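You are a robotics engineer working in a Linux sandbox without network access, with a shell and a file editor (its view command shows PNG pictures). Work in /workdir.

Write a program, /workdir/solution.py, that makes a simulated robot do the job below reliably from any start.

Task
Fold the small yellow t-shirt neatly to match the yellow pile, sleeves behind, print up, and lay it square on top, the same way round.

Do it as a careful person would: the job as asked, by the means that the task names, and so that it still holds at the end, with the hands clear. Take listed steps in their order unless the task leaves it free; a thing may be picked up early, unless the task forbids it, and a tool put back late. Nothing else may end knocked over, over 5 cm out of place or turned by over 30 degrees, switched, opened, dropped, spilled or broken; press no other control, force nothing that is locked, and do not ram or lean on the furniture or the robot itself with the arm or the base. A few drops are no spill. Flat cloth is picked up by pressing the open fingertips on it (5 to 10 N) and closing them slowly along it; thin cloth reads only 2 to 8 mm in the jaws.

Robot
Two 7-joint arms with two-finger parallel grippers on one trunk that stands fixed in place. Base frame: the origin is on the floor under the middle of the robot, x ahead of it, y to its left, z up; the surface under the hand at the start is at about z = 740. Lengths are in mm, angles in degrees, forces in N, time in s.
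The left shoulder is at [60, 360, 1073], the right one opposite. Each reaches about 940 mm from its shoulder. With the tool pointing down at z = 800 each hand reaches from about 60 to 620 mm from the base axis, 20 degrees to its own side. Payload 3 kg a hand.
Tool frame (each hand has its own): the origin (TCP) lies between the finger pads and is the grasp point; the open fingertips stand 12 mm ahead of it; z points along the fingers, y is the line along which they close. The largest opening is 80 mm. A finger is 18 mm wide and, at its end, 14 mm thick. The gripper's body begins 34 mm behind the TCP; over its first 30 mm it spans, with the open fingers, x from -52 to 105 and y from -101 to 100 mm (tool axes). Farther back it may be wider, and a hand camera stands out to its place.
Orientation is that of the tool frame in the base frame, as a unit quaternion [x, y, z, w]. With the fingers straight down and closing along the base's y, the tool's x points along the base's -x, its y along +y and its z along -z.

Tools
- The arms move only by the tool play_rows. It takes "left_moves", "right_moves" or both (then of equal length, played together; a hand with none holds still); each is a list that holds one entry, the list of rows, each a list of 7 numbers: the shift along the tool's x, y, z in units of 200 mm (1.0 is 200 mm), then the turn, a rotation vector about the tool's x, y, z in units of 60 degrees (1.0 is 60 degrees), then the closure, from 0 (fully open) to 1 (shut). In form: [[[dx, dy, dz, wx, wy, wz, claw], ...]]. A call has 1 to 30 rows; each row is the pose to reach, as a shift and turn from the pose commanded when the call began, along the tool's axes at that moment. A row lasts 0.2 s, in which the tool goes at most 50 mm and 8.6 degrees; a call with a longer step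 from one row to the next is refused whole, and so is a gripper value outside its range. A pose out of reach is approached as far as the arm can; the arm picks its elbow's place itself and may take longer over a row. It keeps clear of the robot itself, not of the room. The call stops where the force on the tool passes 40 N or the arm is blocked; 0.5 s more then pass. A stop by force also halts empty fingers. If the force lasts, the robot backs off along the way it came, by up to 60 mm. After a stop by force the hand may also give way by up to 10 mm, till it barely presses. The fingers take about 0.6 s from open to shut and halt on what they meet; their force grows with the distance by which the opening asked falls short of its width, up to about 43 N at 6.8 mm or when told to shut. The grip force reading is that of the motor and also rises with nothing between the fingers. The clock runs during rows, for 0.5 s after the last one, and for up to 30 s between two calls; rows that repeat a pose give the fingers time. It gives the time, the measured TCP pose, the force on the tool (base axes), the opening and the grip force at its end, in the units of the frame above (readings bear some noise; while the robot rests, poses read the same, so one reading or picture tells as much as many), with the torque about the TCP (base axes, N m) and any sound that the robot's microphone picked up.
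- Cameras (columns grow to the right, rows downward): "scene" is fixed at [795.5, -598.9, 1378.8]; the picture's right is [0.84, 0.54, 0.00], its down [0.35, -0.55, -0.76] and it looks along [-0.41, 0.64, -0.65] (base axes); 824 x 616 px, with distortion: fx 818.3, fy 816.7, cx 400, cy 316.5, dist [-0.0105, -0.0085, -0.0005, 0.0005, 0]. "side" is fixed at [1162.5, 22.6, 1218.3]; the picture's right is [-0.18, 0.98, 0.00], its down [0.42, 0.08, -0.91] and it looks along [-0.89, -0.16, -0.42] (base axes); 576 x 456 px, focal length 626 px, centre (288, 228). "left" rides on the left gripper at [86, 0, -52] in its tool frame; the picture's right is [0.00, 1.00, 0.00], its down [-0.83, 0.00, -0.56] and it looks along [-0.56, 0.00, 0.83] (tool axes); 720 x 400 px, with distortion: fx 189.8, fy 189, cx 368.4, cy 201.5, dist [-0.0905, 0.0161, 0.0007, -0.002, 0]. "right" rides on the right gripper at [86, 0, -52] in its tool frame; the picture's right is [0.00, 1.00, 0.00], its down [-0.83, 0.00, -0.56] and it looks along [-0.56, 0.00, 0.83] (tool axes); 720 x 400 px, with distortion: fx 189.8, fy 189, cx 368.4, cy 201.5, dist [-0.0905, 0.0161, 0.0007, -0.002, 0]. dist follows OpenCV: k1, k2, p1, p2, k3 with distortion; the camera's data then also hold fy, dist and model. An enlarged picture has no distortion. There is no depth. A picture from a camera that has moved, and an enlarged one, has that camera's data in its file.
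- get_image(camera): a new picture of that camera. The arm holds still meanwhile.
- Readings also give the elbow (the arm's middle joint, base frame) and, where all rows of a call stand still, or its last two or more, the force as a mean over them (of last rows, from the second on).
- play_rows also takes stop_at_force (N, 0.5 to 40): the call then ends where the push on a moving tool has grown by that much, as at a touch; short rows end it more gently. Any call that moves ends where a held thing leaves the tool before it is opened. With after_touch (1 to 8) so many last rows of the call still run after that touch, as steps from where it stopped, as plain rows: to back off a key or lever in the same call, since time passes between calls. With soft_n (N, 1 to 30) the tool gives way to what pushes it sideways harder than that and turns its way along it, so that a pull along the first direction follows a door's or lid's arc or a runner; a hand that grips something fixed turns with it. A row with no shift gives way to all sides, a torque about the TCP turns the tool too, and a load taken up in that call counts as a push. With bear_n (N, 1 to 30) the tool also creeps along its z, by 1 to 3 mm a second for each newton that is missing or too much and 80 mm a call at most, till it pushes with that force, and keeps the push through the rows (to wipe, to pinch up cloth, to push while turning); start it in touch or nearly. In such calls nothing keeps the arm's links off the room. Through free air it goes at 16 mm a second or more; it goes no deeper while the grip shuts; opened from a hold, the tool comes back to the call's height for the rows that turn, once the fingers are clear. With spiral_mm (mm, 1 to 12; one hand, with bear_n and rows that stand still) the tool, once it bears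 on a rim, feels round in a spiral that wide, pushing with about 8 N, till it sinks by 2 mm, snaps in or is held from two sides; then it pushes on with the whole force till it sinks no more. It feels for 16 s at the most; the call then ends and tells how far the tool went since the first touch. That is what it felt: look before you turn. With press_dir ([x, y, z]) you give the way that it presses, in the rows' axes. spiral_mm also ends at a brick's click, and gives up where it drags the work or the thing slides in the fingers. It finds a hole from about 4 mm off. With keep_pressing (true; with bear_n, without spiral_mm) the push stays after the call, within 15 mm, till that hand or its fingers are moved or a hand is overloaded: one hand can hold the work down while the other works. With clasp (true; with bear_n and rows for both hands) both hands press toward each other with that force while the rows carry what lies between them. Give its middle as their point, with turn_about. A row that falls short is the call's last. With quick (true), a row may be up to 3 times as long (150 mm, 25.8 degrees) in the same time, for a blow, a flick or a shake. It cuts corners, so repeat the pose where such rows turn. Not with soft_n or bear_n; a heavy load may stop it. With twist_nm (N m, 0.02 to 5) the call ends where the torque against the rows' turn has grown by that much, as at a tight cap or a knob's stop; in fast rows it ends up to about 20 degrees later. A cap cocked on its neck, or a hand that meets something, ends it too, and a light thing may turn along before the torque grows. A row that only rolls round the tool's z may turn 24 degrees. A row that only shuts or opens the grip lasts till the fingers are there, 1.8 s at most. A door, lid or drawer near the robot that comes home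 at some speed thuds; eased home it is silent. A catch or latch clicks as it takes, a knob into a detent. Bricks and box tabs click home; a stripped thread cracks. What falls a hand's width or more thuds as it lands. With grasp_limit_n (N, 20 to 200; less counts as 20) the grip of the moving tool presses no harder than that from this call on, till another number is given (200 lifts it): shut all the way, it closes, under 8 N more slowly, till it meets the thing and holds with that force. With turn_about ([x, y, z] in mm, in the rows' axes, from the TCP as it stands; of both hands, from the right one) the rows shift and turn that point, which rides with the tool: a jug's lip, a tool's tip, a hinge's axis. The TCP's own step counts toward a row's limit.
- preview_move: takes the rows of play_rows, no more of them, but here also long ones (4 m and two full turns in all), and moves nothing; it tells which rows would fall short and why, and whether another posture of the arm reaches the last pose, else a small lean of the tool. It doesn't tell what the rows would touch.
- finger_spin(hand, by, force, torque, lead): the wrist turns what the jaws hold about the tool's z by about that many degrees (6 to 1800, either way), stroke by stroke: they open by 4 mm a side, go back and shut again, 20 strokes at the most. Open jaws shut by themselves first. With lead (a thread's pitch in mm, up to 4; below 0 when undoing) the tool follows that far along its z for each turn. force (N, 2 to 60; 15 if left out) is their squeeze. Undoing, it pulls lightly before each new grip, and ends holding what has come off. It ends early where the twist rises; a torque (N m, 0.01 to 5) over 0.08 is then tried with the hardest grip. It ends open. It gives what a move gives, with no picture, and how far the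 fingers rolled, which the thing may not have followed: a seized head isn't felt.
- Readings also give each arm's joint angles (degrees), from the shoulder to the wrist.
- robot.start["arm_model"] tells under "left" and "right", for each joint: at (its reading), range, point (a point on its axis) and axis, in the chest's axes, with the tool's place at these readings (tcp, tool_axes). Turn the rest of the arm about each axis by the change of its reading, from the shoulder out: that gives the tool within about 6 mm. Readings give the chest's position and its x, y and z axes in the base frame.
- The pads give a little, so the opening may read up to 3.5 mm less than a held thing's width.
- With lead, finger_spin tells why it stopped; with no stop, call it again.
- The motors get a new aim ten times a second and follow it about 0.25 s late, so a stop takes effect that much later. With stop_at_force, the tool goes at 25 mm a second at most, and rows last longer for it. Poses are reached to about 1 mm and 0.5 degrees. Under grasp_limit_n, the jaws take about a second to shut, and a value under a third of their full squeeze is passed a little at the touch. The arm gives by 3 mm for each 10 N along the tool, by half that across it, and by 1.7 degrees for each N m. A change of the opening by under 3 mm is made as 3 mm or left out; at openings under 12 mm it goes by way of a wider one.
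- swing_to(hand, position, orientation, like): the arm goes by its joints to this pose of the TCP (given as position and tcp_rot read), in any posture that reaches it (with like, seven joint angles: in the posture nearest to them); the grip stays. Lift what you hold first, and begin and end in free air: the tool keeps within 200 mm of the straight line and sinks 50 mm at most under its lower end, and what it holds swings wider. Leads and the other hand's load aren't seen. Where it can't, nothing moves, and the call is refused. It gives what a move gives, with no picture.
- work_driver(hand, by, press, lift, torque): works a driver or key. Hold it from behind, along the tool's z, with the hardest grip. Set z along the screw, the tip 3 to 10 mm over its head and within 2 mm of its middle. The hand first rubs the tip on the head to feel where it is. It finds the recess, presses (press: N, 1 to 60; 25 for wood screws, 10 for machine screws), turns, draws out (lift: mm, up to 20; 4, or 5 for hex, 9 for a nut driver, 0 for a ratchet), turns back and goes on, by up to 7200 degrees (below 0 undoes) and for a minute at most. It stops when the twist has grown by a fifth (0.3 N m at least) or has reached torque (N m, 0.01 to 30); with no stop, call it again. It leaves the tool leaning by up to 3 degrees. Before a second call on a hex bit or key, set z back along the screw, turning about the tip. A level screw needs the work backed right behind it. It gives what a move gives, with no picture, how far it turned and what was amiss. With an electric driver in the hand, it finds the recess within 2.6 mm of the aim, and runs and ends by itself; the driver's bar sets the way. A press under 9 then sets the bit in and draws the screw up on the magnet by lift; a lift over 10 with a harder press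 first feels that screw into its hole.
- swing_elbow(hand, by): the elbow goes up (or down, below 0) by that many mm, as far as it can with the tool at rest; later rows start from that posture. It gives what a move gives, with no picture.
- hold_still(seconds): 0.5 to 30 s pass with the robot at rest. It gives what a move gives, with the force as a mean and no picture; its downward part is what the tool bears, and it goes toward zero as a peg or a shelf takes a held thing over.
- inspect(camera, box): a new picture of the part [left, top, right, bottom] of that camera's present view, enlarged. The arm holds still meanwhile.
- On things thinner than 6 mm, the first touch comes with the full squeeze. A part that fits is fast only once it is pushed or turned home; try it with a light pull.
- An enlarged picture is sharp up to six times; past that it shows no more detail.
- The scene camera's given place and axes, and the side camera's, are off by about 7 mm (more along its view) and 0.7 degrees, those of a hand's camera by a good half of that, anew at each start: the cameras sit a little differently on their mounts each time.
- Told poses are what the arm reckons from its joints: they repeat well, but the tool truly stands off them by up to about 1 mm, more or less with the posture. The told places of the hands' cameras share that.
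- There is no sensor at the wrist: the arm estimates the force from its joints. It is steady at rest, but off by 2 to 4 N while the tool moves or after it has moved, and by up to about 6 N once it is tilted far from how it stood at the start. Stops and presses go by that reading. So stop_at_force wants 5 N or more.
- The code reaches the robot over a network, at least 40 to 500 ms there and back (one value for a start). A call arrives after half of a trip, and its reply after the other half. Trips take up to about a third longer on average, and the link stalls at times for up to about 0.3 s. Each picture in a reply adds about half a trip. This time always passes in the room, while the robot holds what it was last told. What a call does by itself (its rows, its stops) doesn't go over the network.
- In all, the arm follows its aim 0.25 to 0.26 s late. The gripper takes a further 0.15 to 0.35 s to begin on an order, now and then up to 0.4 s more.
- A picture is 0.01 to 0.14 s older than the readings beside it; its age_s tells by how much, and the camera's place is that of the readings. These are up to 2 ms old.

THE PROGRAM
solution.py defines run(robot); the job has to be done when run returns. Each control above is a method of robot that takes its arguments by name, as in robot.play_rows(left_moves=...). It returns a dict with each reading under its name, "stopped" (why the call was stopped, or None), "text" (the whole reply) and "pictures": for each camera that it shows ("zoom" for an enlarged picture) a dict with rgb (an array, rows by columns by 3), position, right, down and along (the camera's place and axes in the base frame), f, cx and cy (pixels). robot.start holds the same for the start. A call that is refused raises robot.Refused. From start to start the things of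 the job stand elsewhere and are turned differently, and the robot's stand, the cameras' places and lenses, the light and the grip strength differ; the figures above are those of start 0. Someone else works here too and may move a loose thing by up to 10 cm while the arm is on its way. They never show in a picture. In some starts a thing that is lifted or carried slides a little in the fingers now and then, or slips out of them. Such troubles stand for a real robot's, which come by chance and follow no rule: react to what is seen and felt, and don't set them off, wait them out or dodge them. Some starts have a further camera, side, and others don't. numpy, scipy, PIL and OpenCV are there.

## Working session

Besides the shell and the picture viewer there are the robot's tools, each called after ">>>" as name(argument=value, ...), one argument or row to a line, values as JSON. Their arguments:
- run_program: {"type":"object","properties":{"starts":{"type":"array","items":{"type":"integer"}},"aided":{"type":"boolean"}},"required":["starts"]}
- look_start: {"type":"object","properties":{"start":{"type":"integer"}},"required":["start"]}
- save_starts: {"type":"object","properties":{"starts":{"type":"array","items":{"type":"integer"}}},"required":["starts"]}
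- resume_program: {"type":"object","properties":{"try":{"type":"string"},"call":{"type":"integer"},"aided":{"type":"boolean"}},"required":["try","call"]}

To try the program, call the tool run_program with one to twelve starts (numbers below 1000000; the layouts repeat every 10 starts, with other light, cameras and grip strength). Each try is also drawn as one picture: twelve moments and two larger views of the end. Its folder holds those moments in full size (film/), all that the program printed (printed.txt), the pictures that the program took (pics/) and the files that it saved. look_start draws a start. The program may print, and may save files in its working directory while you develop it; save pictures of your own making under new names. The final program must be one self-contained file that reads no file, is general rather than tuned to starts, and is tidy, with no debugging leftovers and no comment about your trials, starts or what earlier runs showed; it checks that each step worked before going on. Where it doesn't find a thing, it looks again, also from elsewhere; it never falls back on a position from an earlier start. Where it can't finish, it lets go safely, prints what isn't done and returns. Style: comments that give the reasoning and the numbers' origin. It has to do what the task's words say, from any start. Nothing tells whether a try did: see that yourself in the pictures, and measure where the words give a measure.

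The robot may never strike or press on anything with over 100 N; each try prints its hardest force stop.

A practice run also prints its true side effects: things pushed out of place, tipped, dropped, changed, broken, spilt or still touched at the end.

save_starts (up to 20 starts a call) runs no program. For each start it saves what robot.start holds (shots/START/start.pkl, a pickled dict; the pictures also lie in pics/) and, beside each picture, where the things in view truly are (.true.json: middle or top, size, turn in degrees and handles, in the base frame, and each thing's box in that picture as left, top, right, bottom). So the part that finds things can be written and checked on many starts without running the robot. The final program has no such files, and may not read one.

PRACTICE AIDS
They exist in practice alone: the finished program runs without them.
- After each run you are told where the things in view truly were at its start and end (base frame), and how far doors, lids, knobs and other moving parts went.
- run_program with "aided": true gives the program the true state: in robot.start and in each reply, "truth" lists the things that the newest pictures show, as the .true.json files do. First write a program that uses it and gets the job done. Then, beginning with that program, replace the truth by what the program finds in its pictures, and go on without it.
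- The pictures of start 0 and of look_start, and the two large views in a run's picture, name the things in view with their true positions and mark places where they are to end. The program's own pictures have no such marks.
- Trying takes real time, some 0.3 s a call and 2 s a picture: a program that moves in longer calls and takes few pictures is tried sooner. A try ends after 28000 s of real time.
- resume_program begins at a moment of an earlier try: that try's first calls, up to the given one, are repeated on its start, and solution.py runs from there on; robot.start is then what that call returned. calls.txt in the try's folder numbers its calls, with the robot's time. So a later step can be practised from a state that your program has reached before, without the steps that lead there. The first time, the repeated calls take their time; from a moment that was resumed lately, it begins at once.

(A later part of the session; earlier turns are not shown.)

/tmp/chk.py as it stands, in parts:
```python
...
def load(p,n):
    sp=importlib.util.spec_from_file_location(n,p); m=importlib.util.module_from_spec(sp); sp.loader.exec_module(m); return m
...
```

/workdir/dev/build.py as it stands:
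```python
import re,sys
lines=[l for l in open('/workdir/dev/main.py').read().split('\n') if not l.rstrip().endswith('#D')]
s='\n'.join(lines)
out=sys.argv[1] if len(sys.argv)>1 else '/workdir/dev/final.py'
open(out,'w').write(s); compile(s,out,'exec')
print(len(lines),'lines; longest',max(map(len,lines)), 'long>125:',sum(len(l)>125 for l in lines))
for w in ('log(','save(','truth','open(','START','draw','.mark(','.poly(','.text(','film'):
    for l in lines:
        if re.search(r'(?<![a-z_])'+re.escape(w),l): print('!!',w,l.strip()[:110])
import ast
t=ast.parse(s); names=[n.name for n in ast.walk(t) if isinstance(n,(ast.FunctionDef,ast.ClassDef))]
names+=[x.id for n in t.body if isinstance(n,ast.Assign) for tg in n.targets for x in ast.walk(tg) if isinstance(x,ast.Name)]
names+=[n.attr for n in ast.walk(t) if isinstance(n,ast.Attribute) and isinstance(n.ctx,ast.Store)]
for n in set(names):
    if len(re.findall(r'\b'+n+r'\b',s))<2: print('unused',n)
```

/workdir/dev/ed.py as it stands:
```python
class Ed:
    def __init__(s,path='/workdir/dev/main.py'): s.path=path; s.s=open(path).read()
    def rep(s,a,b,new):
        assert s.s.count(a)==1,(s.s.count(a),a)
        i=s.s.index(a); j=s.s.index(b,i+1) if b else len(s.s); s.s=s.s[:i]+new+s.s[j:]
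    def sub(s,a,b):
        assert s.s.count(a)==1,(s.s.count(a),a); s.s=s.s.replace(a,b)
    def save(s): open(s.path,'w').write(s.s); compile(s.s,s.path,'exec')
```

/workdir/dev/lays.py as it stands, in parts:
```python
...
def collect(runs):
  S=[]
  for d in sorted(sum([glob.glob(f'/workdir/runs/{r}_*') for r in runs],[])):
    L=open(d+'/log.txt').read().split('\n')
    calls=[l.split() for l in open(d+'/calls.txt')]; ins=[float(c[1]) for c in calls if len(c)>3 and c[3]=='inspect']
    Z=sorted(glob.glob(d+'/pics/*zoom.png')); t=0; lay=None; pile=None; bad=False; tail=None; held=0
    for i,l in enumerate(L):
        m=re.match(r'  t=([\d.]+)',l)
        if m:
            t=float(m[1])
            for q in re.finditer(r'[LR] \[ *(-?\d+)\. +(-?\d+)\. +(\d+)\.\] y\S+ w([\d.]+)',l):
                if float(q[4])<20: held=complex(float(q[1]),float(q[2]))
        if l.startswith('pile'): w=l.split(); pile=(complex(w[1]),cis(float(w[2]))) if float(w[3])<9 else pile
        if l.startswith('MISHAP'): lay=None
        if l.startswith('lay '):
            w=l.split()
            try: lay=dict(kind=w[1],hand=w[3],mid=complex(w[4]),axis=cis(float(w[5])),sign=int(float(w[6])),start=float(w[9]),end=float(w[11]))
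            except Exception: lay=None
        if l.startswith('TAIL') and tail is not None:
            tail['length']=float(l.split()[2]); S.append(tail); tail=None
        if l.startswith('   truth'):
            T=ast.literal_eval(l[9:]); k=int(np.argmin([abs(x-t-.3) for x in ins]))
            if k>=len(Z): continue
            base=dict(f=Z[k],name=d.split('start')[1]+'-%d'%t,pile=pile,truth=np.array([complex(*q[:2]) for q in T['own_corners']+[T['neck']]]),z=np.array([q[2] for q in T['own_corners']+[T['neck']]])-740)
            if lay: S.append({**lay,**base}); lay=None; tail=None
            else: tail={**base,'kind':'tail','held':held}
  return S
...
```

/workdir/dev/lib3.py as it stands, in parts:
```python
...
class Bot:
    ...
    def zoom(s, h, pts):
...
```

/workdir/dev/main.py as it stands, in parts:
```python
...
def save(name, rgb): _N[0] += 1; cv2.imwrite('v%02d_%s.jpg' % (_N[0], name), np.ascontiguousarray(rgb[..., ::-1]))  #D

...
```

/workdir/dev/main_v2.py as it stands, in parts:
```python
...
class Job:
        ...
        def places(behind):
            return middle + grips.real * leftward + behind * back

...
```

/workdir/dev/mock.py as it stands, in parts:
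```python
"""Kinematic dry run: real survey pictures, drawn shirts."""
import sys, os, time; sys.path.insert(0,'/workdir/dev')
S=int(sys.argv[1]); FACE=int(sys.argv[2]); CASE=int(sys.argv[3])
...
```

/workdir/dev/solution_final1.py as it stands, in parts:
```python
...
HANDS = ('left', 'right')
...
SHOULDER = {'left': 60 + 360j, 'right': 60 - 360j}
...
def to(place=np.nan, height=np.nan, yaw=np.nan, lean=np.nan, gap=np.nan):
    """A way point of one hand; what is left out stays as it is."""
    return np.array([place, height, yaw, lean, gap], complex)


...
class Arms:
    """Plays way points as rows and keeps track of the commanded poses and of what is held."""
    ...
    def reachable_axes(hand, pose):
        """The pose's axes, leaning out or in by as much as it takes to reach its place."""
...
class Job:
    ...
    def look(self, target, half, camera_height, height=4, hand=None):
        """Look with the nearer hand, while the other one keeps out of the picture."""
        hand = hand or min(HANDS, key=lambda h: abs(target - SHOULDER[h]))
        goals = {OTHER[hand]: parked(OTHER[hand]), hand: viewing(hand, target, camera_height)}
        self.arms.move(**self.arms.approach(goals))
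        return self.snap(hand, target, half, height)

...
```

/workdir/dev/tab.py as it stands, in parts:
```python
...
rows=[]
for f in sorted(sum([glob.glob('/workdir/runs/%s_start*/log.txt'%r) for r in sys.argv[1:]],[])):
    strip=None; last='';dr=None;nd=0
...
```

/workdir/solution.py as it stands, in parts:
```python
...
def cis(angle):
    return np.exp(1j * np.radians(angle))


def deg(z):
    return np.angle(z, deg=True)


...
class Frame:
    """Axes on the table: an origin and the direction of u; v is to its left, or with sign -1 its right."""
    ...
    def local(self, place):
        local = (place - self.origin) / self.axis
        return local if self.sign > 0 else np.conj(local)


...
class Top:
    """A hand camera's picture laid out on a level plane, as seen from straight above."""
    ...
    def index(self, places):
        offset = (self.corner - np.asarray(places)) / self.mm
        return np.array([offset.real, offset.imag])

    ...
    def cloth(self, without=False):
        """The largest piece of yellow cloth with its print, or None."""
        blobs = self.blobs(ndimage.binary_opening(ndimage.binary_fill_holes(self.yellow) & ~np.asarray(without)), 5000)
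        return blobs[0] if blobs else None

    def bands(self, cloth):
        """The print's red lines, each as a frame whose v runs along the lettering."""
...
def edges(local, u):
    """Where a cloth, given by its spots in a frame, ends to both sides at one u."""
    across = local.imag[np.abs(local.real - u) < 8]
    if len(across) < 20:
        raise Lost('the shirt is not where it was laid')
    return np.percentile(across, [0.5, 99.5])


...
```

>>> run_program(
  starts=[414,416,400,401,402,403,404,405,406,407,408,409],
)

```text
start 414: the program crashed; ended at 283 s after 82 calls; force stops 0; side effects: none; picture: runs/024_start414/film.png
truly, at the start (base frame, mm): small yellow t-shirt middle [662.0, 44.0, 770.0], its own corners (two of the hem, then the upper outer ends) [[624.0, 40.0, 747.0], [650.0, 29.0, 741.0], [691.0, -54.0, 741.0], [665.0, 148.0, 741.0]], the middle of its top edge [710.0, 56.0, 741.0], 21% lying open; folded yellow t-shirt middle [388.0, 2.0, 771.0], turned -94.0 degrees; folded yellow t-shirt middle [398.0, 1.0, 750.0], turned -96.0 degrees
truly, at the end (base frame, mm): small yellow t-shirt middle [537.0, 313.0, 746.0], its own corners (two of the hem, then the upper outer ends) [[684.0, 113.0, 745.0], [791.0, 384.0, 742.0], [519.0, 558.0, 745.0], [460.0, 259.0, 754.0]], the middle of its top edge [392.0, 354.0, 742.0], 84% lying open; black bottle pump middle [952.0, 79.0, 816.0], turned 0.0 degrees; folded yellow t-shirt middle [388.0, 2.0, 771.0], turned -94.0 degrees; folded yellow t-shirt middle [398.0, 1.0, 750.0], turned -96.0 degrees; black bottle pump middle [952.0, 4.0, 816.0], turned 0.0 degrees; black bottle pump middle [952.0, -71.0, 816.0], turned 0.0 degrees; orange backbar bottle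 middle [1039.0, 105.0, 801.0], turned -4.0 degrees; purple backbar bottle middle [1039.0, 10.0, 801.0], turned 3.0 degrees; green backbar bottle middle [1039.0, -85.0, 801.0], turned 2.0 degrees
Starting over: the left arm fell short
Traceback (most recent call last):
  File "solution.py", line 1613, in run
    done = job.attempt(number)
  File "solution.py", line 1577, in attempt
    self.go_on()
    ~~~~~~~~~~^^
  File "solution.py", line 1553, in go_on
    if self.setbacks > 6 or not self.drape(creases):
                                ~~~~~~~~~~^^^^^^^^^
  File "solution.py", line 1410, in drape
    self.pinch_pair(plan.hand, crease.places, crease.frame.way(1j))
    ~~~~~~~~~~~~~~~^^^^^^^^^^^^^^^^^^^^^^^^^^^^^^^^^^^^^^^^^^^^^^^^
  File "solution.py", line 1212, in pinch_pair
    self.arms.pinch({h: self.stance(h, place, closing, slack, deg(1j / leftward), -8 * SIDE[h] * leftward)
    ~~~~~~~~~~~~~~~^^^^^^^^^^^^^^^^^^^^^^^^^^^^^^^^^^^^^^^^^^^^^^^^^^^^^^^^^^^^^^^^^^^^^^^^^^^^^^^^^^^^^^^
  File "solution.py", line 492, in pinch
    self.move((48, 48, 40, 12, 8), **ways)
    ~~~~~~~~~^^^^^^^^^^^^^^^^^^^^^^^^^^^^^
  File "solution.py", line 355, in move
    steps = self.steps(ways, speeds)
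  File "solution.py", line 303, in steps
    turn = {hand: Rotation.from_matrix(axes[hand].T @ self.reachable_axes(hand, aim[hand]))
                                                      ~~~~~~~~~~~~~~~~~~~^^^^^^^^^^^^^^^^^
  File "solution.py", line 286, in reachable_axes
    lean = leans[np.argmin(np.maximum(overstretch(hand, place, height, leans), 0))]
                 ~~~~~~~~~^^^^^^^^^^^^^^^^^^^^^^^^^^^^^^^^^^^^^^^^^^^^^^^^^^^^^^^^
ValueError: attempt to get argmin of an empty sequence

start 416: the program ran to its end; ended at 710 s after 202 calls; force stops 0; side effects: none; picture: runs/024_start416/film.png
truly, at the start (base frame, mm): small yellow t-shirt middle [721.0, -224.0, 770.0], its own corners (two of the hem, then the upper outer ends) [[689.0, -203.0, 747.0], [702.0, -228.0, 741.0], [679.0, -318.0, 741.0], [790.0, -147.0, 741.0]], the middle of its top edge [765.0, -246.0, 741.0], 22% lying open; folded yellow t-shirt middle [472.0, -56.0, 771.0], turned -139.0 degrees; folded yellow t-shirt middle [478.0, -64.0, 750.0], turned -142.0 degrees; black bottle pump middle [870.0, -476.0, 816.0], turned -45.0 degrees; black bottle pump middle [923.0, -423.0, 816.0], turned -45.0 degrees
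truly, at the end (base frame, mm): small yellow t-shirt middle [466.0, -44.0, 800.0], its own corners (two of the hem, then the upper outer ends) [[535.0, -96.0, 795.0], [521.0, -128.0, 786.0], [549.0, -39.0, 790.0], [470.0, -103.0, 812.0]], the middle of its top edge [519.0, -131.0, 789.0], 23% lying open
Starting over: the sides don't fold evenly
Starting over: the left arm fell short
The shirt lies folded on the pile.

start 400: the program ran to its end; ended at 259 s after 79 calls; force stops 0; side effects: none; picture: runs/024_start400/film.png
truly, at the start (base frame, mm): small yellow t-shirt middle [663.0, -218.0, 770.0], its own corners (two of the hem, then the upper outer ends) [[629.0, -236.0, 747.0], [657.0, -236.0, 741.0], [725.0, -300.0, 741.0], [628.0, -120.0, 741.0]], the middle of its top edge [704.0, -190.0, 741.0], 21% lying open; folded yellow t-shirt middle [382.0, -171.0, 771.0], turned -86.0 degrees; folded yellow t-shirt middle [394.0, -165.0, 750.0], turned -88.0 degrees
truly, at the end (base frame, mm): small yellow t-shirt middle [378.0, -181.0, 797.0], its own corners (two of the hem, then the upper outer ends) [[469.0, -143.0, 796.0], [448.0, -237.0, 783.0], [438.0, -125.0, 810.0], [445.0, -176.0, 790.0]], the middle of its top edge [485.0, -159.0, 785.0], 25% lying open; white top coat bottle middle [475.0, 788.0, 777.0], turned -86.0 degrees; bamboo towel tray middle [380.0, 620.0, 751.0], turned -90.0 degrees; black bottle holder middle [570.0, 752.0, 751.0], turned -90.0 degrees
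The shirt lies folded on the pile.

start 401: the program ran to its end; ended at 207 s after 63 calls; force stops 0; side effects: none; picture: runs/024_start401/film.png
truly, at the start (base frame, mm): small yellow t-shirt middle [699.0, -44.0, 770.0], its own corners (two of the hem, then the upper outer ends) [[665.0, -61.0, 747.0], [692.0, -62.0, 741.0], [760.0, -127.0, 741.0], [666.0, 55.0, 741.0]], the middle of its top edge [740.0, -16.0, 741.0], 21% lying open; folded yellow t-shirt middle [388.0, -41.0, 771.0], turned -93.0 degrees; folded yellow t-shirt middle [398.0, -41.0, 750.0], turned -96.0 degrees; black bottle pump middle [952.0, -121.0, 816.0], turned 0.0 degrees
truly, at the end (base frame, mm): small yellow t-shirt middle [381.0, -40.0, 798.0], its own corners (two of the hem, then the upper outer ends) [[456.0, -21.0, 787.0], [453.0, -57.0, 794.0], [420.0, 3.0, 798.0], [442.0, -93.0, 806.0]], the middle of its top edge [492.0, -57.0, 783.0], 27% lying open; bamboo towel tray middle [380.0, 720.0, 751.0], turned -90.0 degrees; green cuticle gel bottle middle [295.0, 888.0, 777.0], turned -85.0 degrees; blue primer bottle middle [385.0, 888.0, 777.0], turned -96.0 degrees; pink base coat bottle middle [340.0, 954.0, 777.0], turned -87.0 degrees; black bottle holder middle [570.0, 852.0, 751.0], turned -90.0 degrees
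The shirt lies folded on the pile.

start 402: the program ran to its end; ended at 277 s after 87 calls; force stops 0; side effects: none; picture: runs/024_start402/film.png
truly, at the start (base frame, mm): small yellow t-shirt middle [692.0, -66.0, 770.0], its own corners (two of the hem, then the upper outer ends) [[654.0, -68.0, 747.0], [679.0, -80.0, 741.0], [716.0, -166.0, 741.0], [700.0, 38.0, 741.0]], the middle of its top edge [741.0, -57.0, 741.0], 21% lying open; black bottle pump middle [952.0, 79.0, 816.0], turned 0.0 degrees; folded yellow t-shirt middle [371.0, 6.0, 771.0], turned -95.0 degrees; black bottle pump middle [952.0, 4.0, 816.0], turned 0.0 degrees; folded yellow t-shirt middle [381.0, 4.0, 750.0], turned -98.0 degrees
truly, at the end (base frame, mm): small yellow t-shirt middle [371.0, 12.0, 799.0], its own corners (two of the hem, then the upper outer ends) [[440.0, 65.0, 789.0], [440.0, -10.0, 786.0], [417.0, 50.0, 798.0], [422.0, -45.0, 807.0]], the middle of its top edge [489.0, 0.0, 778.0], 26% lying open; bamboo towel tray middle [380.0, 770.0, 751.0], turned -90.0 degrees; black bottle holder middle [570.0, 902.0, 751.0], turned -90.0 degrees
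The shirt lies folded on the pile.

start 403: the program ran to its end; ended at 194 s after 65 calls; force stops 0; side effects: none; picture: runs/024_start403/film.png
truly, at the start (base frame, mm): small yellow t-shirt middle [719.0, 203.0, 771.0], its own corners (two of the hem, then the upper outer ends) [[683.0, 192.0, 747.0], [709.0, 186.0, 741.0], [763.0, 109.0, 741.0], [707.0, 306.0, 741.0]], the middle of its top edge [765.0, 221.0, 741.0], 22% lying open; folded yellow t-shirt middle [423.0, 229.0, 771.0], turned -94.0 degrees; folded yellow t-shirt middle [433.0, 228.0, 750.0], turned -97.0 degrees
truly, at the end (base frame, mm): small yellow t-shirt middle [414.0, 233.0, 799.0], its own corners (two of the hem, then the upper outer ends) [[479.0, 254.0, 791.0], [510.0, 174.0, 787.0], [469.0, 251.0, 795.0], [445.0, 174.0, 799.0]], the middle of its top edge [524.0, 227.0, 783.0], 25% lying open; bamboo towel tray middle [430.0, 970.0, 751.0], turned -90.0 degrees
The shirt lies folded on the pile.

start 404: the program ran to its end; ended at 1260 s after 385 calls; force stops 0; side effects: none; picture: runs/024_start404/film.png
truly, at the start (base frame, mm): small yellow t-shirt middle [662.0, 44.0, 770.0], its own corners (two of the hem, then the upper outer ends) [[624.0, 40.0, 747.0], [650.0, 29.0, 741.0], [691.0, -54.0, 741.0], [665.0, 148.0, 741.0]], the middle of its top edge [710.0, 56.0, 741.0], 21% lying open; folded yellow t-shirt middle [388.0, 2.0, 771.0], turned -94.0 degrees; folded yellow t-shirt middle [398.0, 1.0, 750.0], turned -96.0 degrees
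truly, at the end (base frame, mm): small yellow t-shirt middle [382.0, -4.0, 800.0], its own corners (two of the hem, then the upper outer ends) [[447.0, 42.0, 792.0], [448.0, -37.0, 783.0], [459.0, 55.0, 785.0], [431.0, -64.0, 810.0]], the middle of its top edge [496.0, -30.0, 783.0], 25% lying open; black bottle holder middle [570.0, 902.0, 751.0], turned -90.0 degrees
Starting over: stopped in row 18 (right hand): the arm was blocked; the commanded pose is now the measured one
Starting over: the sides don't fold evenly
The shirt lies folded on the pile.

start 405: the program ran to its end; ended at 212 s after 61 calls; force stops 0; side effects: none; picture: runs/024_start405/film.png
truly, at the start (base frame, mm): small yellow t-shirt middle [731.0, -117.0, 770.0], its own corners (two of the hem, then the upper outer ends) [[697.0, -134.0, 747.0], [724.0, -135.0, 741.0], [792.0, -200.0, 741.0], [698.0, -18.0, 741.0]], the middle of its top edge [772.0, -89.0, 741.0], 22% lying open; folded yellow t-shirt middle [430.0, -63.0, 771.0], turned -84.0 degrees; folded yellow t-shirt middle [441.0, -54.0, 750.0], turned -86.0 degrees
truly, at the end (base frame, mm): small yellow t-shirt middle [419.0, -59.0, 799.0], its own corners (two of the hem, then the upper outer ends) [[470.0, -16.0, 790.0], [475.0, -55.0, 793.0], [441.0, -18.0, 809.0], [479.0, -94.0, 804.0]], the middle of its top edge [532.0, -59.0, 784.0], 27% lying open; bamboo towel tray middle [430.0, 720.0, 751.0], turned -90.0 degrees; green cuticle gel bottle middle [345.0, 888.0, 777.0], turned -85.0 degrees; blue primer bottle middle [435.0, 888.0, 777.0], turned -96.0 degrees; pink base coat bottle middle [390.0, 954.0, 777.0], turned -87.0 degrees; white top coat bottle middle [525.0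, 888.0, 777.0], turned -86.0 degrees; red color coat bottle middle [480.0, 954.0, 777.0], turned -93.0 degrees
The shirt lies folded on the pile.

start 406: the program ran to its end; ended at 203 s after 63 calls; force stops 0; side effects: none; picture: runs/024_start406/film.png
truly, at the start (base frame, mm): small yellow t-shirt middle [721.0, -224.0, 770.0], its own corners (two of the hem, then the upper outer ends) [[689.0, -203.0, 747.0], [702.0, -227.0, 741.0], [679.0, -318.0, 741.0], [790.0, -146.0, 741.0]], the middle of its top edge [765.0, -246.0, 741.0], 22% lying open; folded yellow t-shirt middle [472.0, -56.0, 771.0], turned -139.0 degrees; folded yellow t-shirt middle [478.0, -64.0, 750.0], turned -142.0 degrees
truly, at the end (base frame, mm): small yellow t-shirt middle [469.0, -59.0, 799.0], its own corners (two of the hem, then the upper outer ends) [[562.0, -89.0, 794.0], [534.0, -131.0, 786.0], [543.0, -55.0, 802.0], [449.0, -130.0, 802.0]], the middle of its top edge [537.0, -134.0, 785.0], 24% lying open
The shirt lies folded on the pile.

start 407: the program ran to its end; ended at 240 s after 75 calls; force stops 0; side effects: none; picture: runs/024_start407/film.png
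truly, at the start (base frame, mm): small yellow t-shirt middle [659.0, -272.0, 770.0], its own corners (two of the hem, then the upper outer ends) [[629.0, -295.0, 747.0], [656.0, -291.0, 741.0], [735.0, -342.0, 741.0], [609.0, -181.0, 741.0]], the middle of its top edge [695.0, -237.0, 741.0], 21% lying open; folded yellow t-shirt middle [375.0, -236.0, 771.0], turned -91.0 degrees; folded yellow t-shirt middle [385.0, -234.0, 750.0], turned -93.0 degrees
truly, at the end (base frame, mm): small yellow t-shirt middle [363.0, -240.0, 797.0], its own corners (two of the hem, then the upper outer ends) [[460.0, -195.0, 787.0], [443.0, -266.0, 803.0], [405.0, -211.0, 795.0], [412.0, -276.0, 807.0]], the middle of its top edge [472.0, -244.0, 783.0], 26% lying open; pink base coat bottle middle [340.0, 754.0, 777.0], turned -87.0 degrees; green cuticle gel bottle middle [295.0, 688.0, 777.0], turned -85.0 degrees; blue primer bottle middle [385.0, 688.0, 777.0], turned -96.0 degrees; red color coat bottle middle [430.0, 754.0, 777.0], turned -93.0 degrees; white top coat bottle middle [475.0, 688.0, 777.0], turned -86.0 degrees; bamboo towel tray middle [380.0, 520.0, 751.0], turned -90.0 degrees; black bottle holder middle [570.0, 652.0, 751.0], turned -90.0 degrees
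The shirt lies folded on the pile.

start 408: the program ran to its end; ended at 734 s after 227 calls; force stops 0; side effects: none; picture: runs/024_start408/film.png
truly, at the start (base frame, mm): small yellow t-shirt middle [678.0, 50.0, 770.0], its own corners (two of the hem, then the upper outer ends) [[640.0, 47.0, 747.0], [665.0, 35.0, 741.0], [702.0, -50.0, 741.0], [685.0, 153.0, 741.0]], the middle of its top edge [727.0, 59.0, 741.0], 21% lying open; black bottle pump middle [952.0, 129.0, 816.0], turned 0.0 degrees; folded yellow t-shirt middle [359.0, 22.0, 771.0], turned -87.0 degrees
truly, at the end (base frame, mm): small yellow t-shirt middle [359.0, 24.0, 801.0], its own corners (two of the hem, then the upper outer ends) [[433.0, 36.0, 788.0], [447.0, -13.0, 786.0], [398.0, 74.0, 800.0], [435.0, 17.0, 804.0]], the middle of its top edge [466.0, 20.0, 783.0], 26% lying open; bamboo towel tray middle [380.0, 820.0, 751.0], turned -90.0 degrees; green cuticle gel bottle middle [295.0, 988.0, 777.0], turned -85.0 degrees; blue primer bottle middle [385.0, 988.0, 777.0], turned -96.0 degrees; white top coat bottle middle [475.0, 988.0, 777.0], turned -86.0 degrees; pink base coat bottle middle [340.0, 1054.0, 777.0], turned -87.0 degrees
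Starting over: the sides don't fold evenly
Starting over: the sides don't fold evenly
The shirt lies folded on the pile.

start 409: the program ran to its end; ended at 546 s after 174 calls; force stops 0; side effects: none; picture: runs/024_start409/film.png
truly, at the start (base frame, mm): small yellow t-shirt middle [644.0, -107.0, 771.0], its own corners (two of the hem, then the upper outer ends) [[610.0, -124.0, 747.0], [637.0, -125.0, 741.0], [705.0, -190.0, 741.0], [611.0, -8.0, 741.0]], the middle of its top edge [685.0, -79.0, 741.0], 21% lying open; folded yellow t-shirt middle [383.0, -195.0, 771.0], turned -87.0 degrees; folded yellow t-shirt middle [394.0, -189.0, 750.0], turned -90.0 degrees; black bottle pump middle [952.0, -71.0, 816.0], turned 0.0 degrees; purple towel middle [644.0, 478.0, 761.0], its own corners [[745.0, 556.0, 746.0], [662.0, 473.0, 742.0], [703.0, 387.0, 743.0], [509.0, 494.0, 743.0]], 29% lying open
truly, at the end (base frame, mm): small yellow t-shirt middle [369.0, -201.0, 795.0], its own corners (two of the hem, then the upper outer ends) [[446.0, -160.0, 786.0], [468.0, -248.0, 787.0], [412.0, -160.0, 791.0], [426.0, -260.0, 806.0]], the middle of its top edge [481.0, -198.0, 784.0], 27% lying open; white top coat bottle middle [475.0, 788.0, 777.0], turned -86.0 degrees; bamboo towel tray middle [380.0, 620.0, 751.0], turned -90.0 degrees; black bottle holder middle [570.0, 752.0, 751.0], turned -90.0 degrees
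The shirt lies folded on the pile.
```

```bash
cd /workdir; ls runs/024_start404 runs/024_start404/film | head -30; grep -n -i -B3 -A3 "blocked" runs/024_start404/calls.txt | cut -c1-260 | head -30; tail -5 runs/024_start414/calls.txt | cut -c1-220
cat > /tmp/meas.py <<'E'
import sys,glob,numpy as np,cv2
sys.path.insert(0,'/workdir/dev'); import vis, importlib.util
sp=importlib.util.spec_from_file_location('s','/workdir/solution.py'); M=importlib.util.module_from_spec(sp); sp.loader.exec_module(M)
PILE={0:(382,-171,-86),1:(388,-41,-93),2:(371,6,-95),3:(423,229,-94),4:(388,2,-94),5:(430,-63,-84),6:(472,-56,-139),7:(375,-236,-91),8:(359,22,-87),9:(383,-195,-87)}
ims=[]
for d in sorted(glob.glob('/workdir/runs/%s_start*'%sys.argv[1])):
    s=int(d.split('start')[1]); x,y,t=PILE[s%10]; F=M.Frame(complex(x,y),M.cis(t-90))
    p=vis.load(sorted(glob.glob(d+'/pics/*zoom.png'))[-1]); top=M.Top(p,F.origin,200,57,1); cl=top.cloth()
    if cl is None or not top.bands(cl): print(s,'none'); continue
    L=F.local(top.places[cl]); e=np.percentile(L.real,[.1,99.9]); v=np.percentile(L.imag,[.1,99.9]); b=top.bands(cl)[0]
    rims=np.array([M.edges(L,u) for u in np.arange(-70,71,20)]) if abs(L.mean())<60 else np.zeros((1,2))
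    print(s,'size %.0f x %.0f'%(np.ptp(e),np.ptp(v)),'edges off true pile (229x189)',np.round(np.abs(e)-114.5),np.round(np.abs(v)-94.5),'stick %.0f'%np.abs(v-np.median(rims,0)).max(),'print off %.0f slant %.0f'%(F.local(b.origin).imag-v.mean(),M.deg((b.axis/F.axis)**2)/2))
    im=top.rgb.clip(0,255).astype(np.uint8).copy(); P=top.index(F(np.array([-114.5-94.5j,-114.5+94.5j,114.5+94.5j,114.5-94.5j])))[::-1].T.round().astype(np.int32)
    cv2.polylines(im,[P],True,(255,0,255),1); cv2.putText(im,str(s),(5,22),0,.7,(255,0,0),2); ims.append(im[30:370,30:370] if 0 else im)
while len(ims)%4: ims.append(ims[0]*0)
cv2.imwrite('/workdir/w/ends_%s.png'%sys.argv[1],np.vstack([np.hstack(ims[i:i+4]) for i in range(0,len(ims),4)])[...,::-1])
E
python3 /tmp/meas.py 024; rm -rf __pycache__
```

```text
runs/024_start404:
calls.txt
film
film.png
pics
printed.txt
solution.py

runs/024_start404/film:
00_0s.png
01_49s.png
02_84s.png
03_144s.png
04_210s.png
05_300s.png
06_376s.png
07_523s.png
08_739s.png
09_973s.png
10_1082s.png
11_1260s.png
78 274.3 s swing_elbow
79 275.6 s play_rows
80 275.6 s inspect
81 278.5 s play_rows
82 282.6 s swing_to
400 size 224 x 183 edges off true pile (229x189) [ 2. -7.] [-18.  12.] stick 2 print off -5 slant 2
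401 size 225 x 187 edges off true pile (229x189) [-3. -0.] [-5.  3.] stick 7 print off 8 slant -2
402 size 229 x 180 edges off true pile (229x189) [ 11. -11.] [ 12. -21.] stick 7 print off 6 slant 4
403 size 216 x 183 edges off true pile (229x189) [-5. -8.] [-1. -5.] stick 8 print off -2 slant 1
404 size 224 x 185 edges off true pile (229x189) [-1. -4.] [-9.  5.] stick 5 print off 11 slant -4
405 size 219 x 184 edges off true pile (229x189) [-10.   0.] [ 2. -7.] stick 5 print off 10 slant -0
406 size 213 x 178 edges off true pile (229x189) [ -2. -14.] [-17.   6.] stick 5 print off 5 slant 1
407 size 225 x 185 edges off true pile (229x189) [-6.  2.] [-5.  2.] stick 7 print off 1 slant -4
408 size 217 x 180 edges off true pile (229x189) [  1. -13.] [  3. -12.] stick 12 print off 16 slant 4
409 size 220 x 187 edges off true pile (229x189) [-10.   2.] [-7.  6.] stick 6 print off -3 slant -3
414 size 209 x 181 edges off true pile (229x189) [ -4. -15.] [ 17. -26.] stick 2 print off 6 slant 2
416 size 223 x 177 edges off true pile (229x189) [-13.   8.] [ -1. -11.] stick 5 print off 10 slant 1
```

View /workdir/w/ends_024.png

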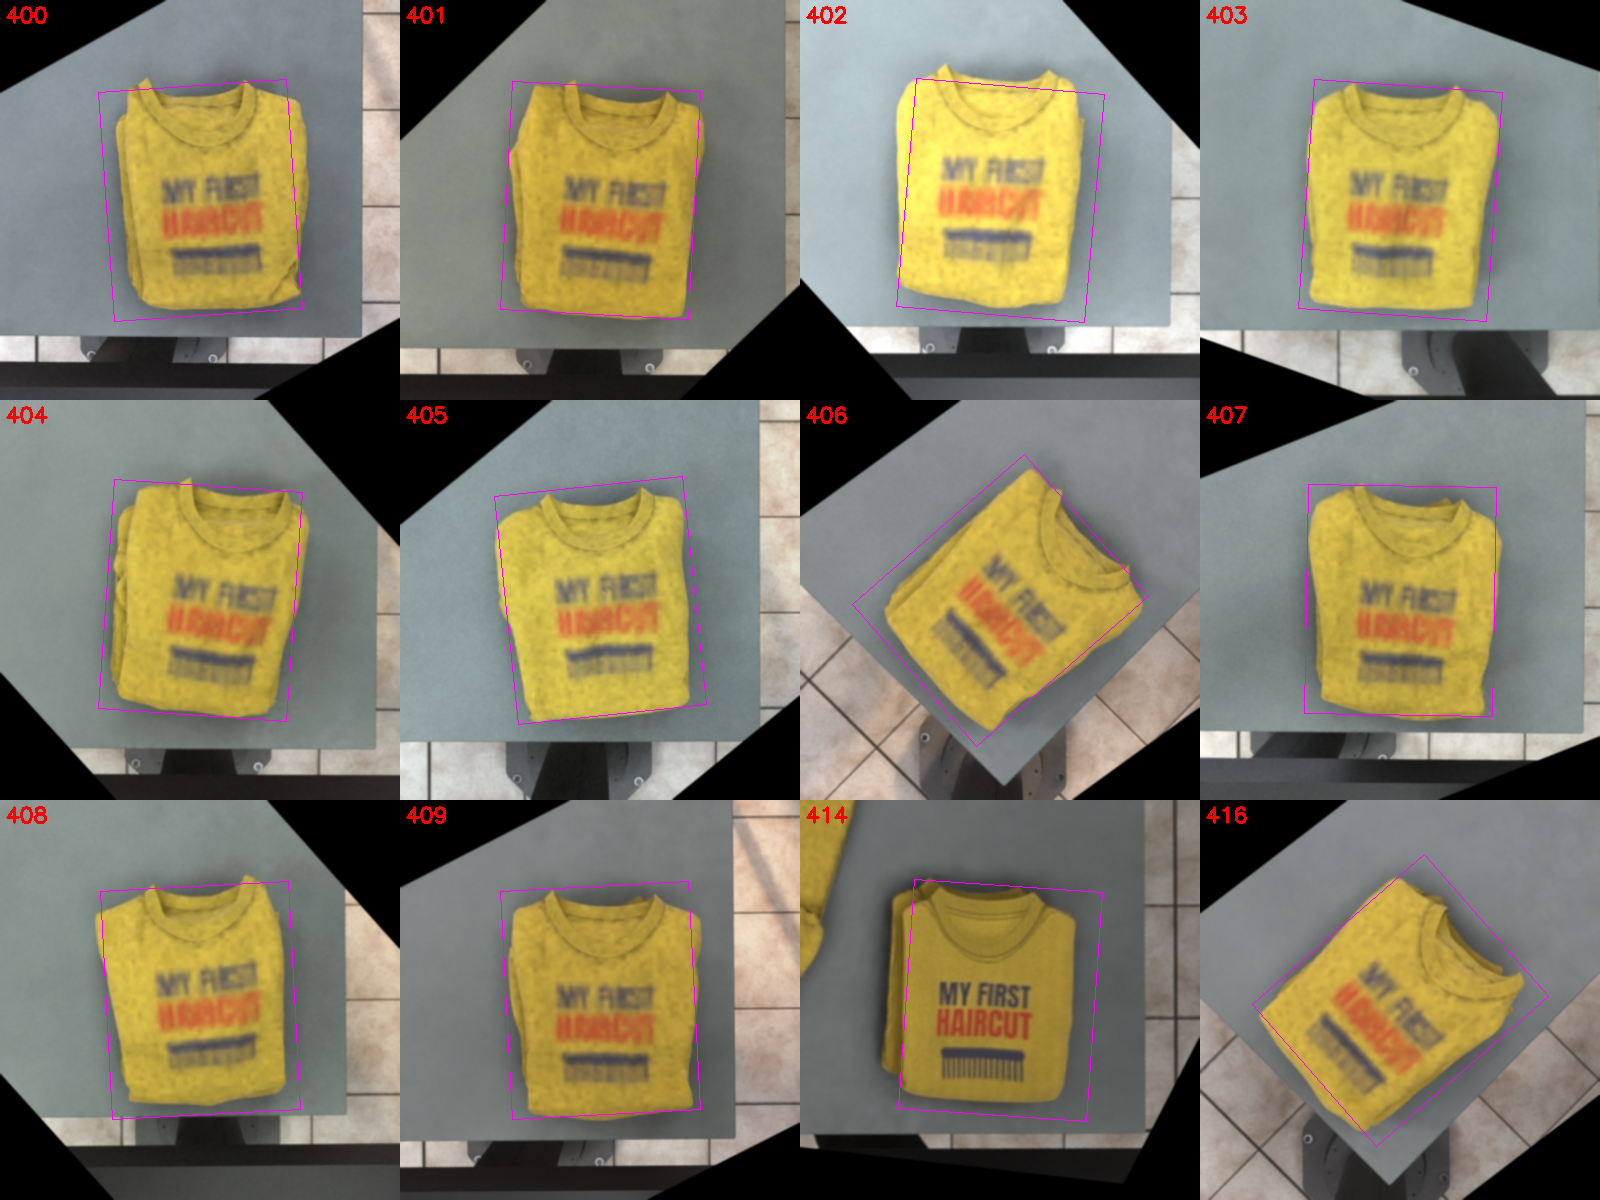

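```bash
cd /workdir; python3 - <<'E'
import numpy as np
rng=np.random.default_rng(0); n=0
for _ in range(5000):
    pose=np.array([1,1,1,-34*np.exp(1j*rng.uniform(0,7)),1],complex); lean=pose[3]
    leans=lean+lean/abs(lean)*np.arange(90); n+=not (np.abs(leans)<=abs(lean)).any()
print(np.__version__,'empty',n,'of 5000')
E
awk '{printf "%s:%d%s ", $1,$2,substr($4,1,3)}' runs/024_start404/calls.txt | fold -w 220 | head -14; ls runs/024_start404/pics/*.png | xargs -n1 basename | tr '\n' ' ' | cut -c1-900; grep -l "blocked" runs/0[12]*/printed.txt | wc -l; grep -h -B2 "MISHAP.*blocked" runs/0{18,19,20,21,22,23}*/log.txt | grep -v TEXT | cut -c1-200 | tail
```

```text
2.3.5 empty 509 of 5000
1:1pla 2:1get 3:1get 4:3pla 5:3get 6:4get 7:8pla 8:8ins 9:11pla 10:12ins 11:16pla 12:20pla 13:27pla 14:27ins 15:29pla 16:33pla 17:38pla 18:39pla 19:43pla 20:48pla 21:48ins 22:52pla 23:54pla 24:55pla 25:64pla 26:67pla 27:
73pla 28:73ins 29:84pla 30:87swi 31:90pla 32:92pla 33:93pla 34:100pla 35:105pla 36:112pla 37:112ins 38:123swi 39:128pla 40:131swi 41:133pla 42:136pla 43:137pla 44:143pla 45:148pla 46:152swi 47:157swi 48:158pla 49:159ins 
50:161pla 51:166swi 52:168pla 53:170pla 54:171pla 55:178pla 56:184pla 57:191pla 58:196swi 59:197swi 60:199pla 61:199ins 62:202pla 63:202ins 64:206swi 65:209swi 66:212pla 67:217pla 68:218pla 69:223pla 70:229pla 71:231pla 
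72:234swi 73:238pla 74:245pla 75:247pla 76:247ins 77:249pla 78:253swi 79:254pla 80:259swi 81:262pla 82:267pla 83:268pla 84:271pla 85:279pla 86:280pla 87:280ins 88:282pla 89:285pla 90:287swi 91:290pla 92:296pla 93:297pla 
94:299swi 95:302pla 96:306pla 97:307ins 98:310pla 99:315pla 100:316pla 101:324pla 102:328pla 103:334pla 104:334ins 105:339pla 106:345pla 107:346pla 108:349pla 109:356pla 110:358pla 111:358ins 112:361pla 113:364pla 114:36
5pla 115:374pla 116:375pla 117:381pla 118:381ins 119:385swi 120:389pla 121:391pla 122:392pla 123:396pla 124:403pla 125:405pla 126:405ins 127:407swi 128:410pla 129:412pla 130:413pla 131:422pla 132:424pla 133:430pla 134:43
0ins 135:434swi 136:438pla 137:440pla 138:442pla 139:445pla 140:452pla 141:452ins 142:454swi 143:456pla 144:462pla 145:463pla 146:470pla 147:473pla 148:477pla 149:478ins 150:492pla 151:495swi 152:498pla 153:501pla 154:50
2pla 155:510pla 156:513pla 157:518swi 158:522swi 159:523pla 160:523ins 161:526pla 162:530swi 163:532pla 164:535pla 165:536pla 166:543pla 167:549pla 168:555pla 169:560swi 170:562swi 171:563pla 172:563ins 173:566pla 174:56
6ins 175:570swi 176:573swi 177:576pla 178:578pla 179:579pla 180:584pla 181:590pla 182:592pla 183:595swi 184:599swi 185:601pla 186:601ins 187:605swi 188:608swi 189:610pla 190:614pla 191:618swi 192:620pla 193:620ins 194:62
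2pla 195:626pla 196:628pla 197:629pla 198:633pla 199:640pla 200:642pla 201:642ins 202:645pla 203:647pla 204:650swi 205:652pla 206:657pla 207:659pla 208:662pla 209:668pla 210:668ins 211:670pla 212:676pla 213:678pla 214:68
0pla 215:683pla 216:690pla 217:690ins 218:691pla 219:698pla 220:699pla 221:701pla 222:702pla 223:705pla 224:712pla 225:713pla 226:713ins 227:717pla 228:723pla 229:723pla 230:731pla 231:733pla 232:738pla 233:738ins 234:75
2pla 235:755swi 236:758pla 237:760pla 238:761pla 239:769pla 240:771pla 241:777pla 242:777ins 243:781swi 244:784pla 245:788swi 246:790pla 247:792pla 248:793pla 249:800pla 250:805pla 251:811pla 252:811ins 253:829swi 254:83
3pla 255:835swi 256:838pla 257:843pla 258:844pla 259:852pla 260:856pla 261:860swi 262:865swi 263:866pla 264:866ins 265:869pla 266:874swi 267:876pla 268:879pla 269:880pla 270:886pla 271:893pla 272:900pla 273:904swi 274:90
6swi 275:908pla 276:908ins 277:912pla 278:912get 279:912get 280:913pla 281:913get 282:913get 283:918pla 284:918ins 285:921pla 286:921ins 287:926pla 288:929pla 289:930pla 290:934pla 291:940pla 292:940ins 293:942pla 294:94
000_left.png 000_right.png 000_scene.png 000_side.png 002_left.png 003_right.png 005_left.png 006_right.png 009_zoom.png 011_zoom.png 017_zoom.png 027_zoom.png 037_zoom.png 050_zoom.png 066_zoom.png 082_zoom.png 084_zoom.png 100_zoom.png 113_zoom.png 125_zoom.png 134_zoom.png 142_zoom.png 150_zoom.png 159_zoom.png 168_zoom.png 176_zoom.png 185_zoom.png 198_zoom.png 211_zoom.png 213_zoom.png 226_zoom.png 233_zoom.png 242_zoom.png 252_zoom.png 259_zoom.png 269_zoom.png 277_zoom.png 286_zoom.png 297_zoom.png 310_zoom.png 323_zoom.png 325_left.png 326_right.png 328_left.png 329_right.png 331_zoom.png 334_zoom.png 340_zoom.png 349_zoom.png 357_zoom.png 364_zoom.png 372_zoom.png 379_zoom.png 386_zoom.png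 394_zoom.png 405_zoom.png 413_zoom.png 422_zoom.png 424_zoom.png 436_zoom.png 
7
--
   MISS right 109.22 [303.4+396.9j 150.   +0.j   24.3  +0.j    0.   +0.j   44.   +0.j ]
MISHAP stopped in row 7 (right hand): the arm was blocked; the commanded pose is now the measured one
--
TAIL 1 450.14
  t=59.1 swing right [376.4, 63.5, 1025.7] [25.5, 9.5, 30.9, 112.4, -9.6, 75.3, -16.7] stopped (left hand): the arm was blocked; the commanded pose is now the measured one
MISHAP stopped (left hand): the arm was blocked; the commanded pose is now the measured one
--
   MISS right 101.86 [284.4-54.6j 192.  +0.j   86.8 +0.j    1.2+22.j   45.  +0.j ]
MISHAP stopped in row 17 (left hand): the arm was blocked (arm near the other arm); the commanded pose is now the measured one
```

View /workdir/runs/024_start404/film.png

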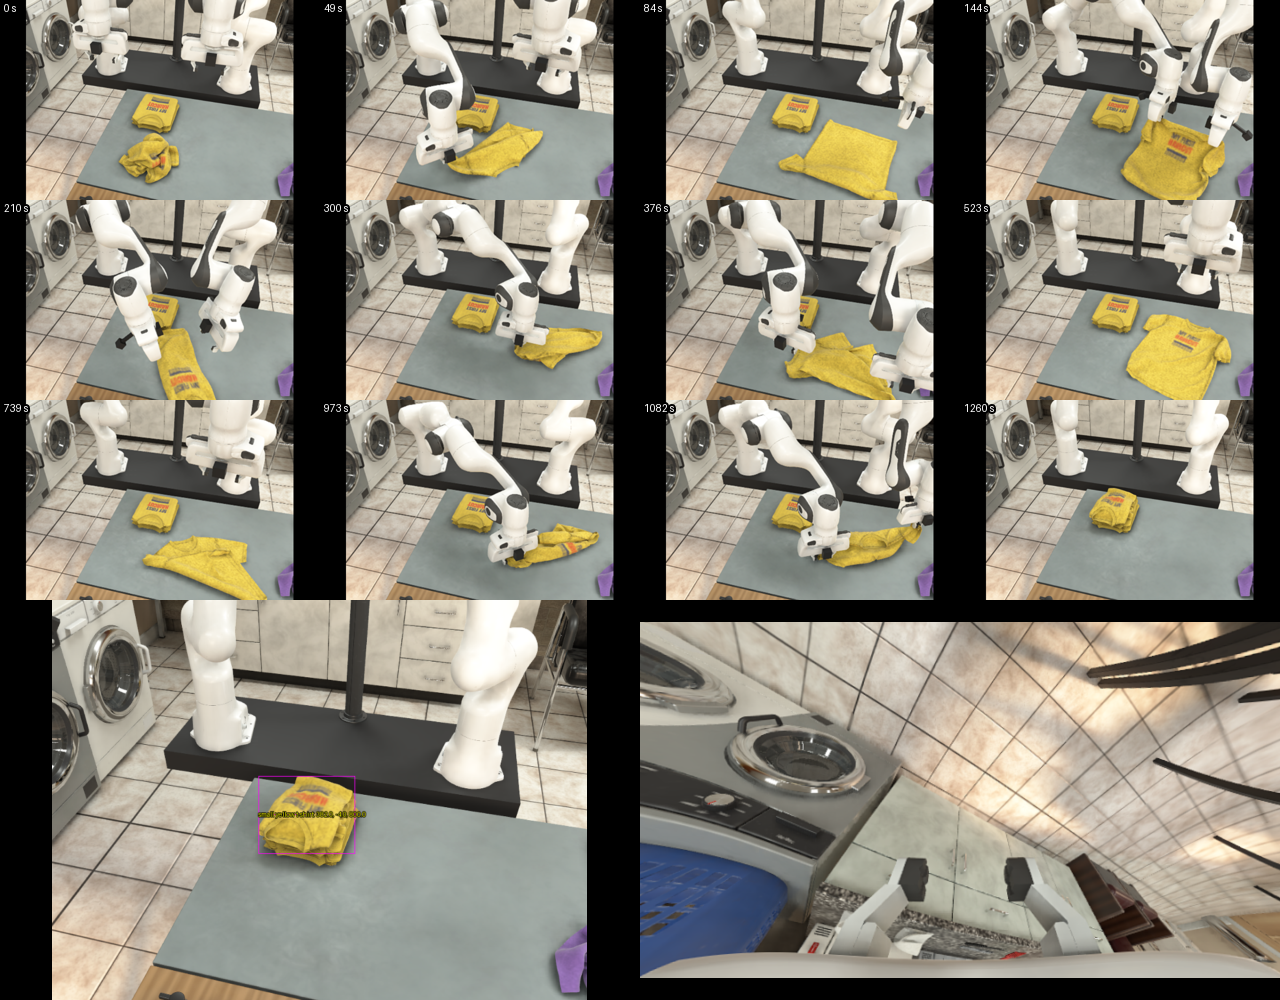

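```bash
cd /workdir; cat > /tmp/e.py <<'E'
from ed import Ed
e=Ed()
S=e.sub
S('''        # Near the table the hand's body, 105 from its axis, limits the lean.
        leans = leans[np.abs(leans) <= max(abs(lean), min(60, 28 + height / 4))]''',
'''        # Near the table the hand's body, 105 from its axis, limits the lean; the one asked for always stays.
        leans = leans[np.abs(leans) <= max(abs(lean) + 1e-6, min(60, 28 + height / 4))]''')
S('''        except (Mishap, robot.Refused) as mishap:
''','''        except (Mishap, robot.Refused, ValueError, IndexError) as mishap:
            # The last two come from a search that finds nothing in a picture, which also calls for a fresh look.
''')
S('TIME_LIMIT = 2200 ','TIME_LIMIT = 1800 ')
e.save()
E
PYTHONPATH=/workdir/dev python3 /tmp/e.py; cp dev/main.py dev/main_v13.py; python3 dev/build.py /workdir/solution.py | head -1; diff dev/solution_final1.py solution.py; python3 - <<'E'
import importlib.util,numpy as np,sys
sys.dont_write_bytecode=True
sp=importlib.util.spec_from_file_location('s','/workdir/solution.py'); M=importlib.util.module_from_spec(sp); sp.loader.exec_module(M)
rng=np.random.default_rng(1)
for _ in range(4000):
    h=M.HANDS[rng.integers(2)]
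    A=M.Arms.reachable_axes(h,M.to(M.SHOULDER[h]+rng.uniform(200,950)*M.cis(rng.uniform(-90,90)),rng.uniform(5,600),rng.uniform(-200,200),rng.uniform(0,75)*M.cis(rng.uniform(0,360))))
    assert np.isfinite(A).all()
print('ok')
E
python3 /tmp/mockf.py 45 0 1 2>/dev/null | tail -2; rm -rf __pycache__; cp solution.py dev/solution_final2.py
```

```text
1623 lines; longest 120 long>125: 0
60c60
< TIME_LIMIT = 2200              # s; no new attempt is begun after this
---
> TIME_LIMIT = 1800              # s; no new attempt is begun after this
284,285c284,285
<         # Near the table the hand's body, 105 from its axis, limits the lean.
<         leans = leans[np.abs(leans) <= max(abs(lean), min(60, 28 + height / 4))]
---
>         # Near the table the hand's body, 105 from its axis, limits the lean; the one asked for always stays.
>         leans = leans[np.abs(leans) <= max(abs(lean) + 1e-6, min(60, 28 + height / 4))]
1614c1614,1615
<         except (Mishap, robot.Refused) as mishap:
---
>         except (Mishap, robot.Refused, ValueError, IndexError) as mishap:
>             # The last two come from a search that finds nothing in a picture, which also calls for a fresh look.
ok
The shirt lies folded on the pile.
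45 cpu 16.3 robot 174
```

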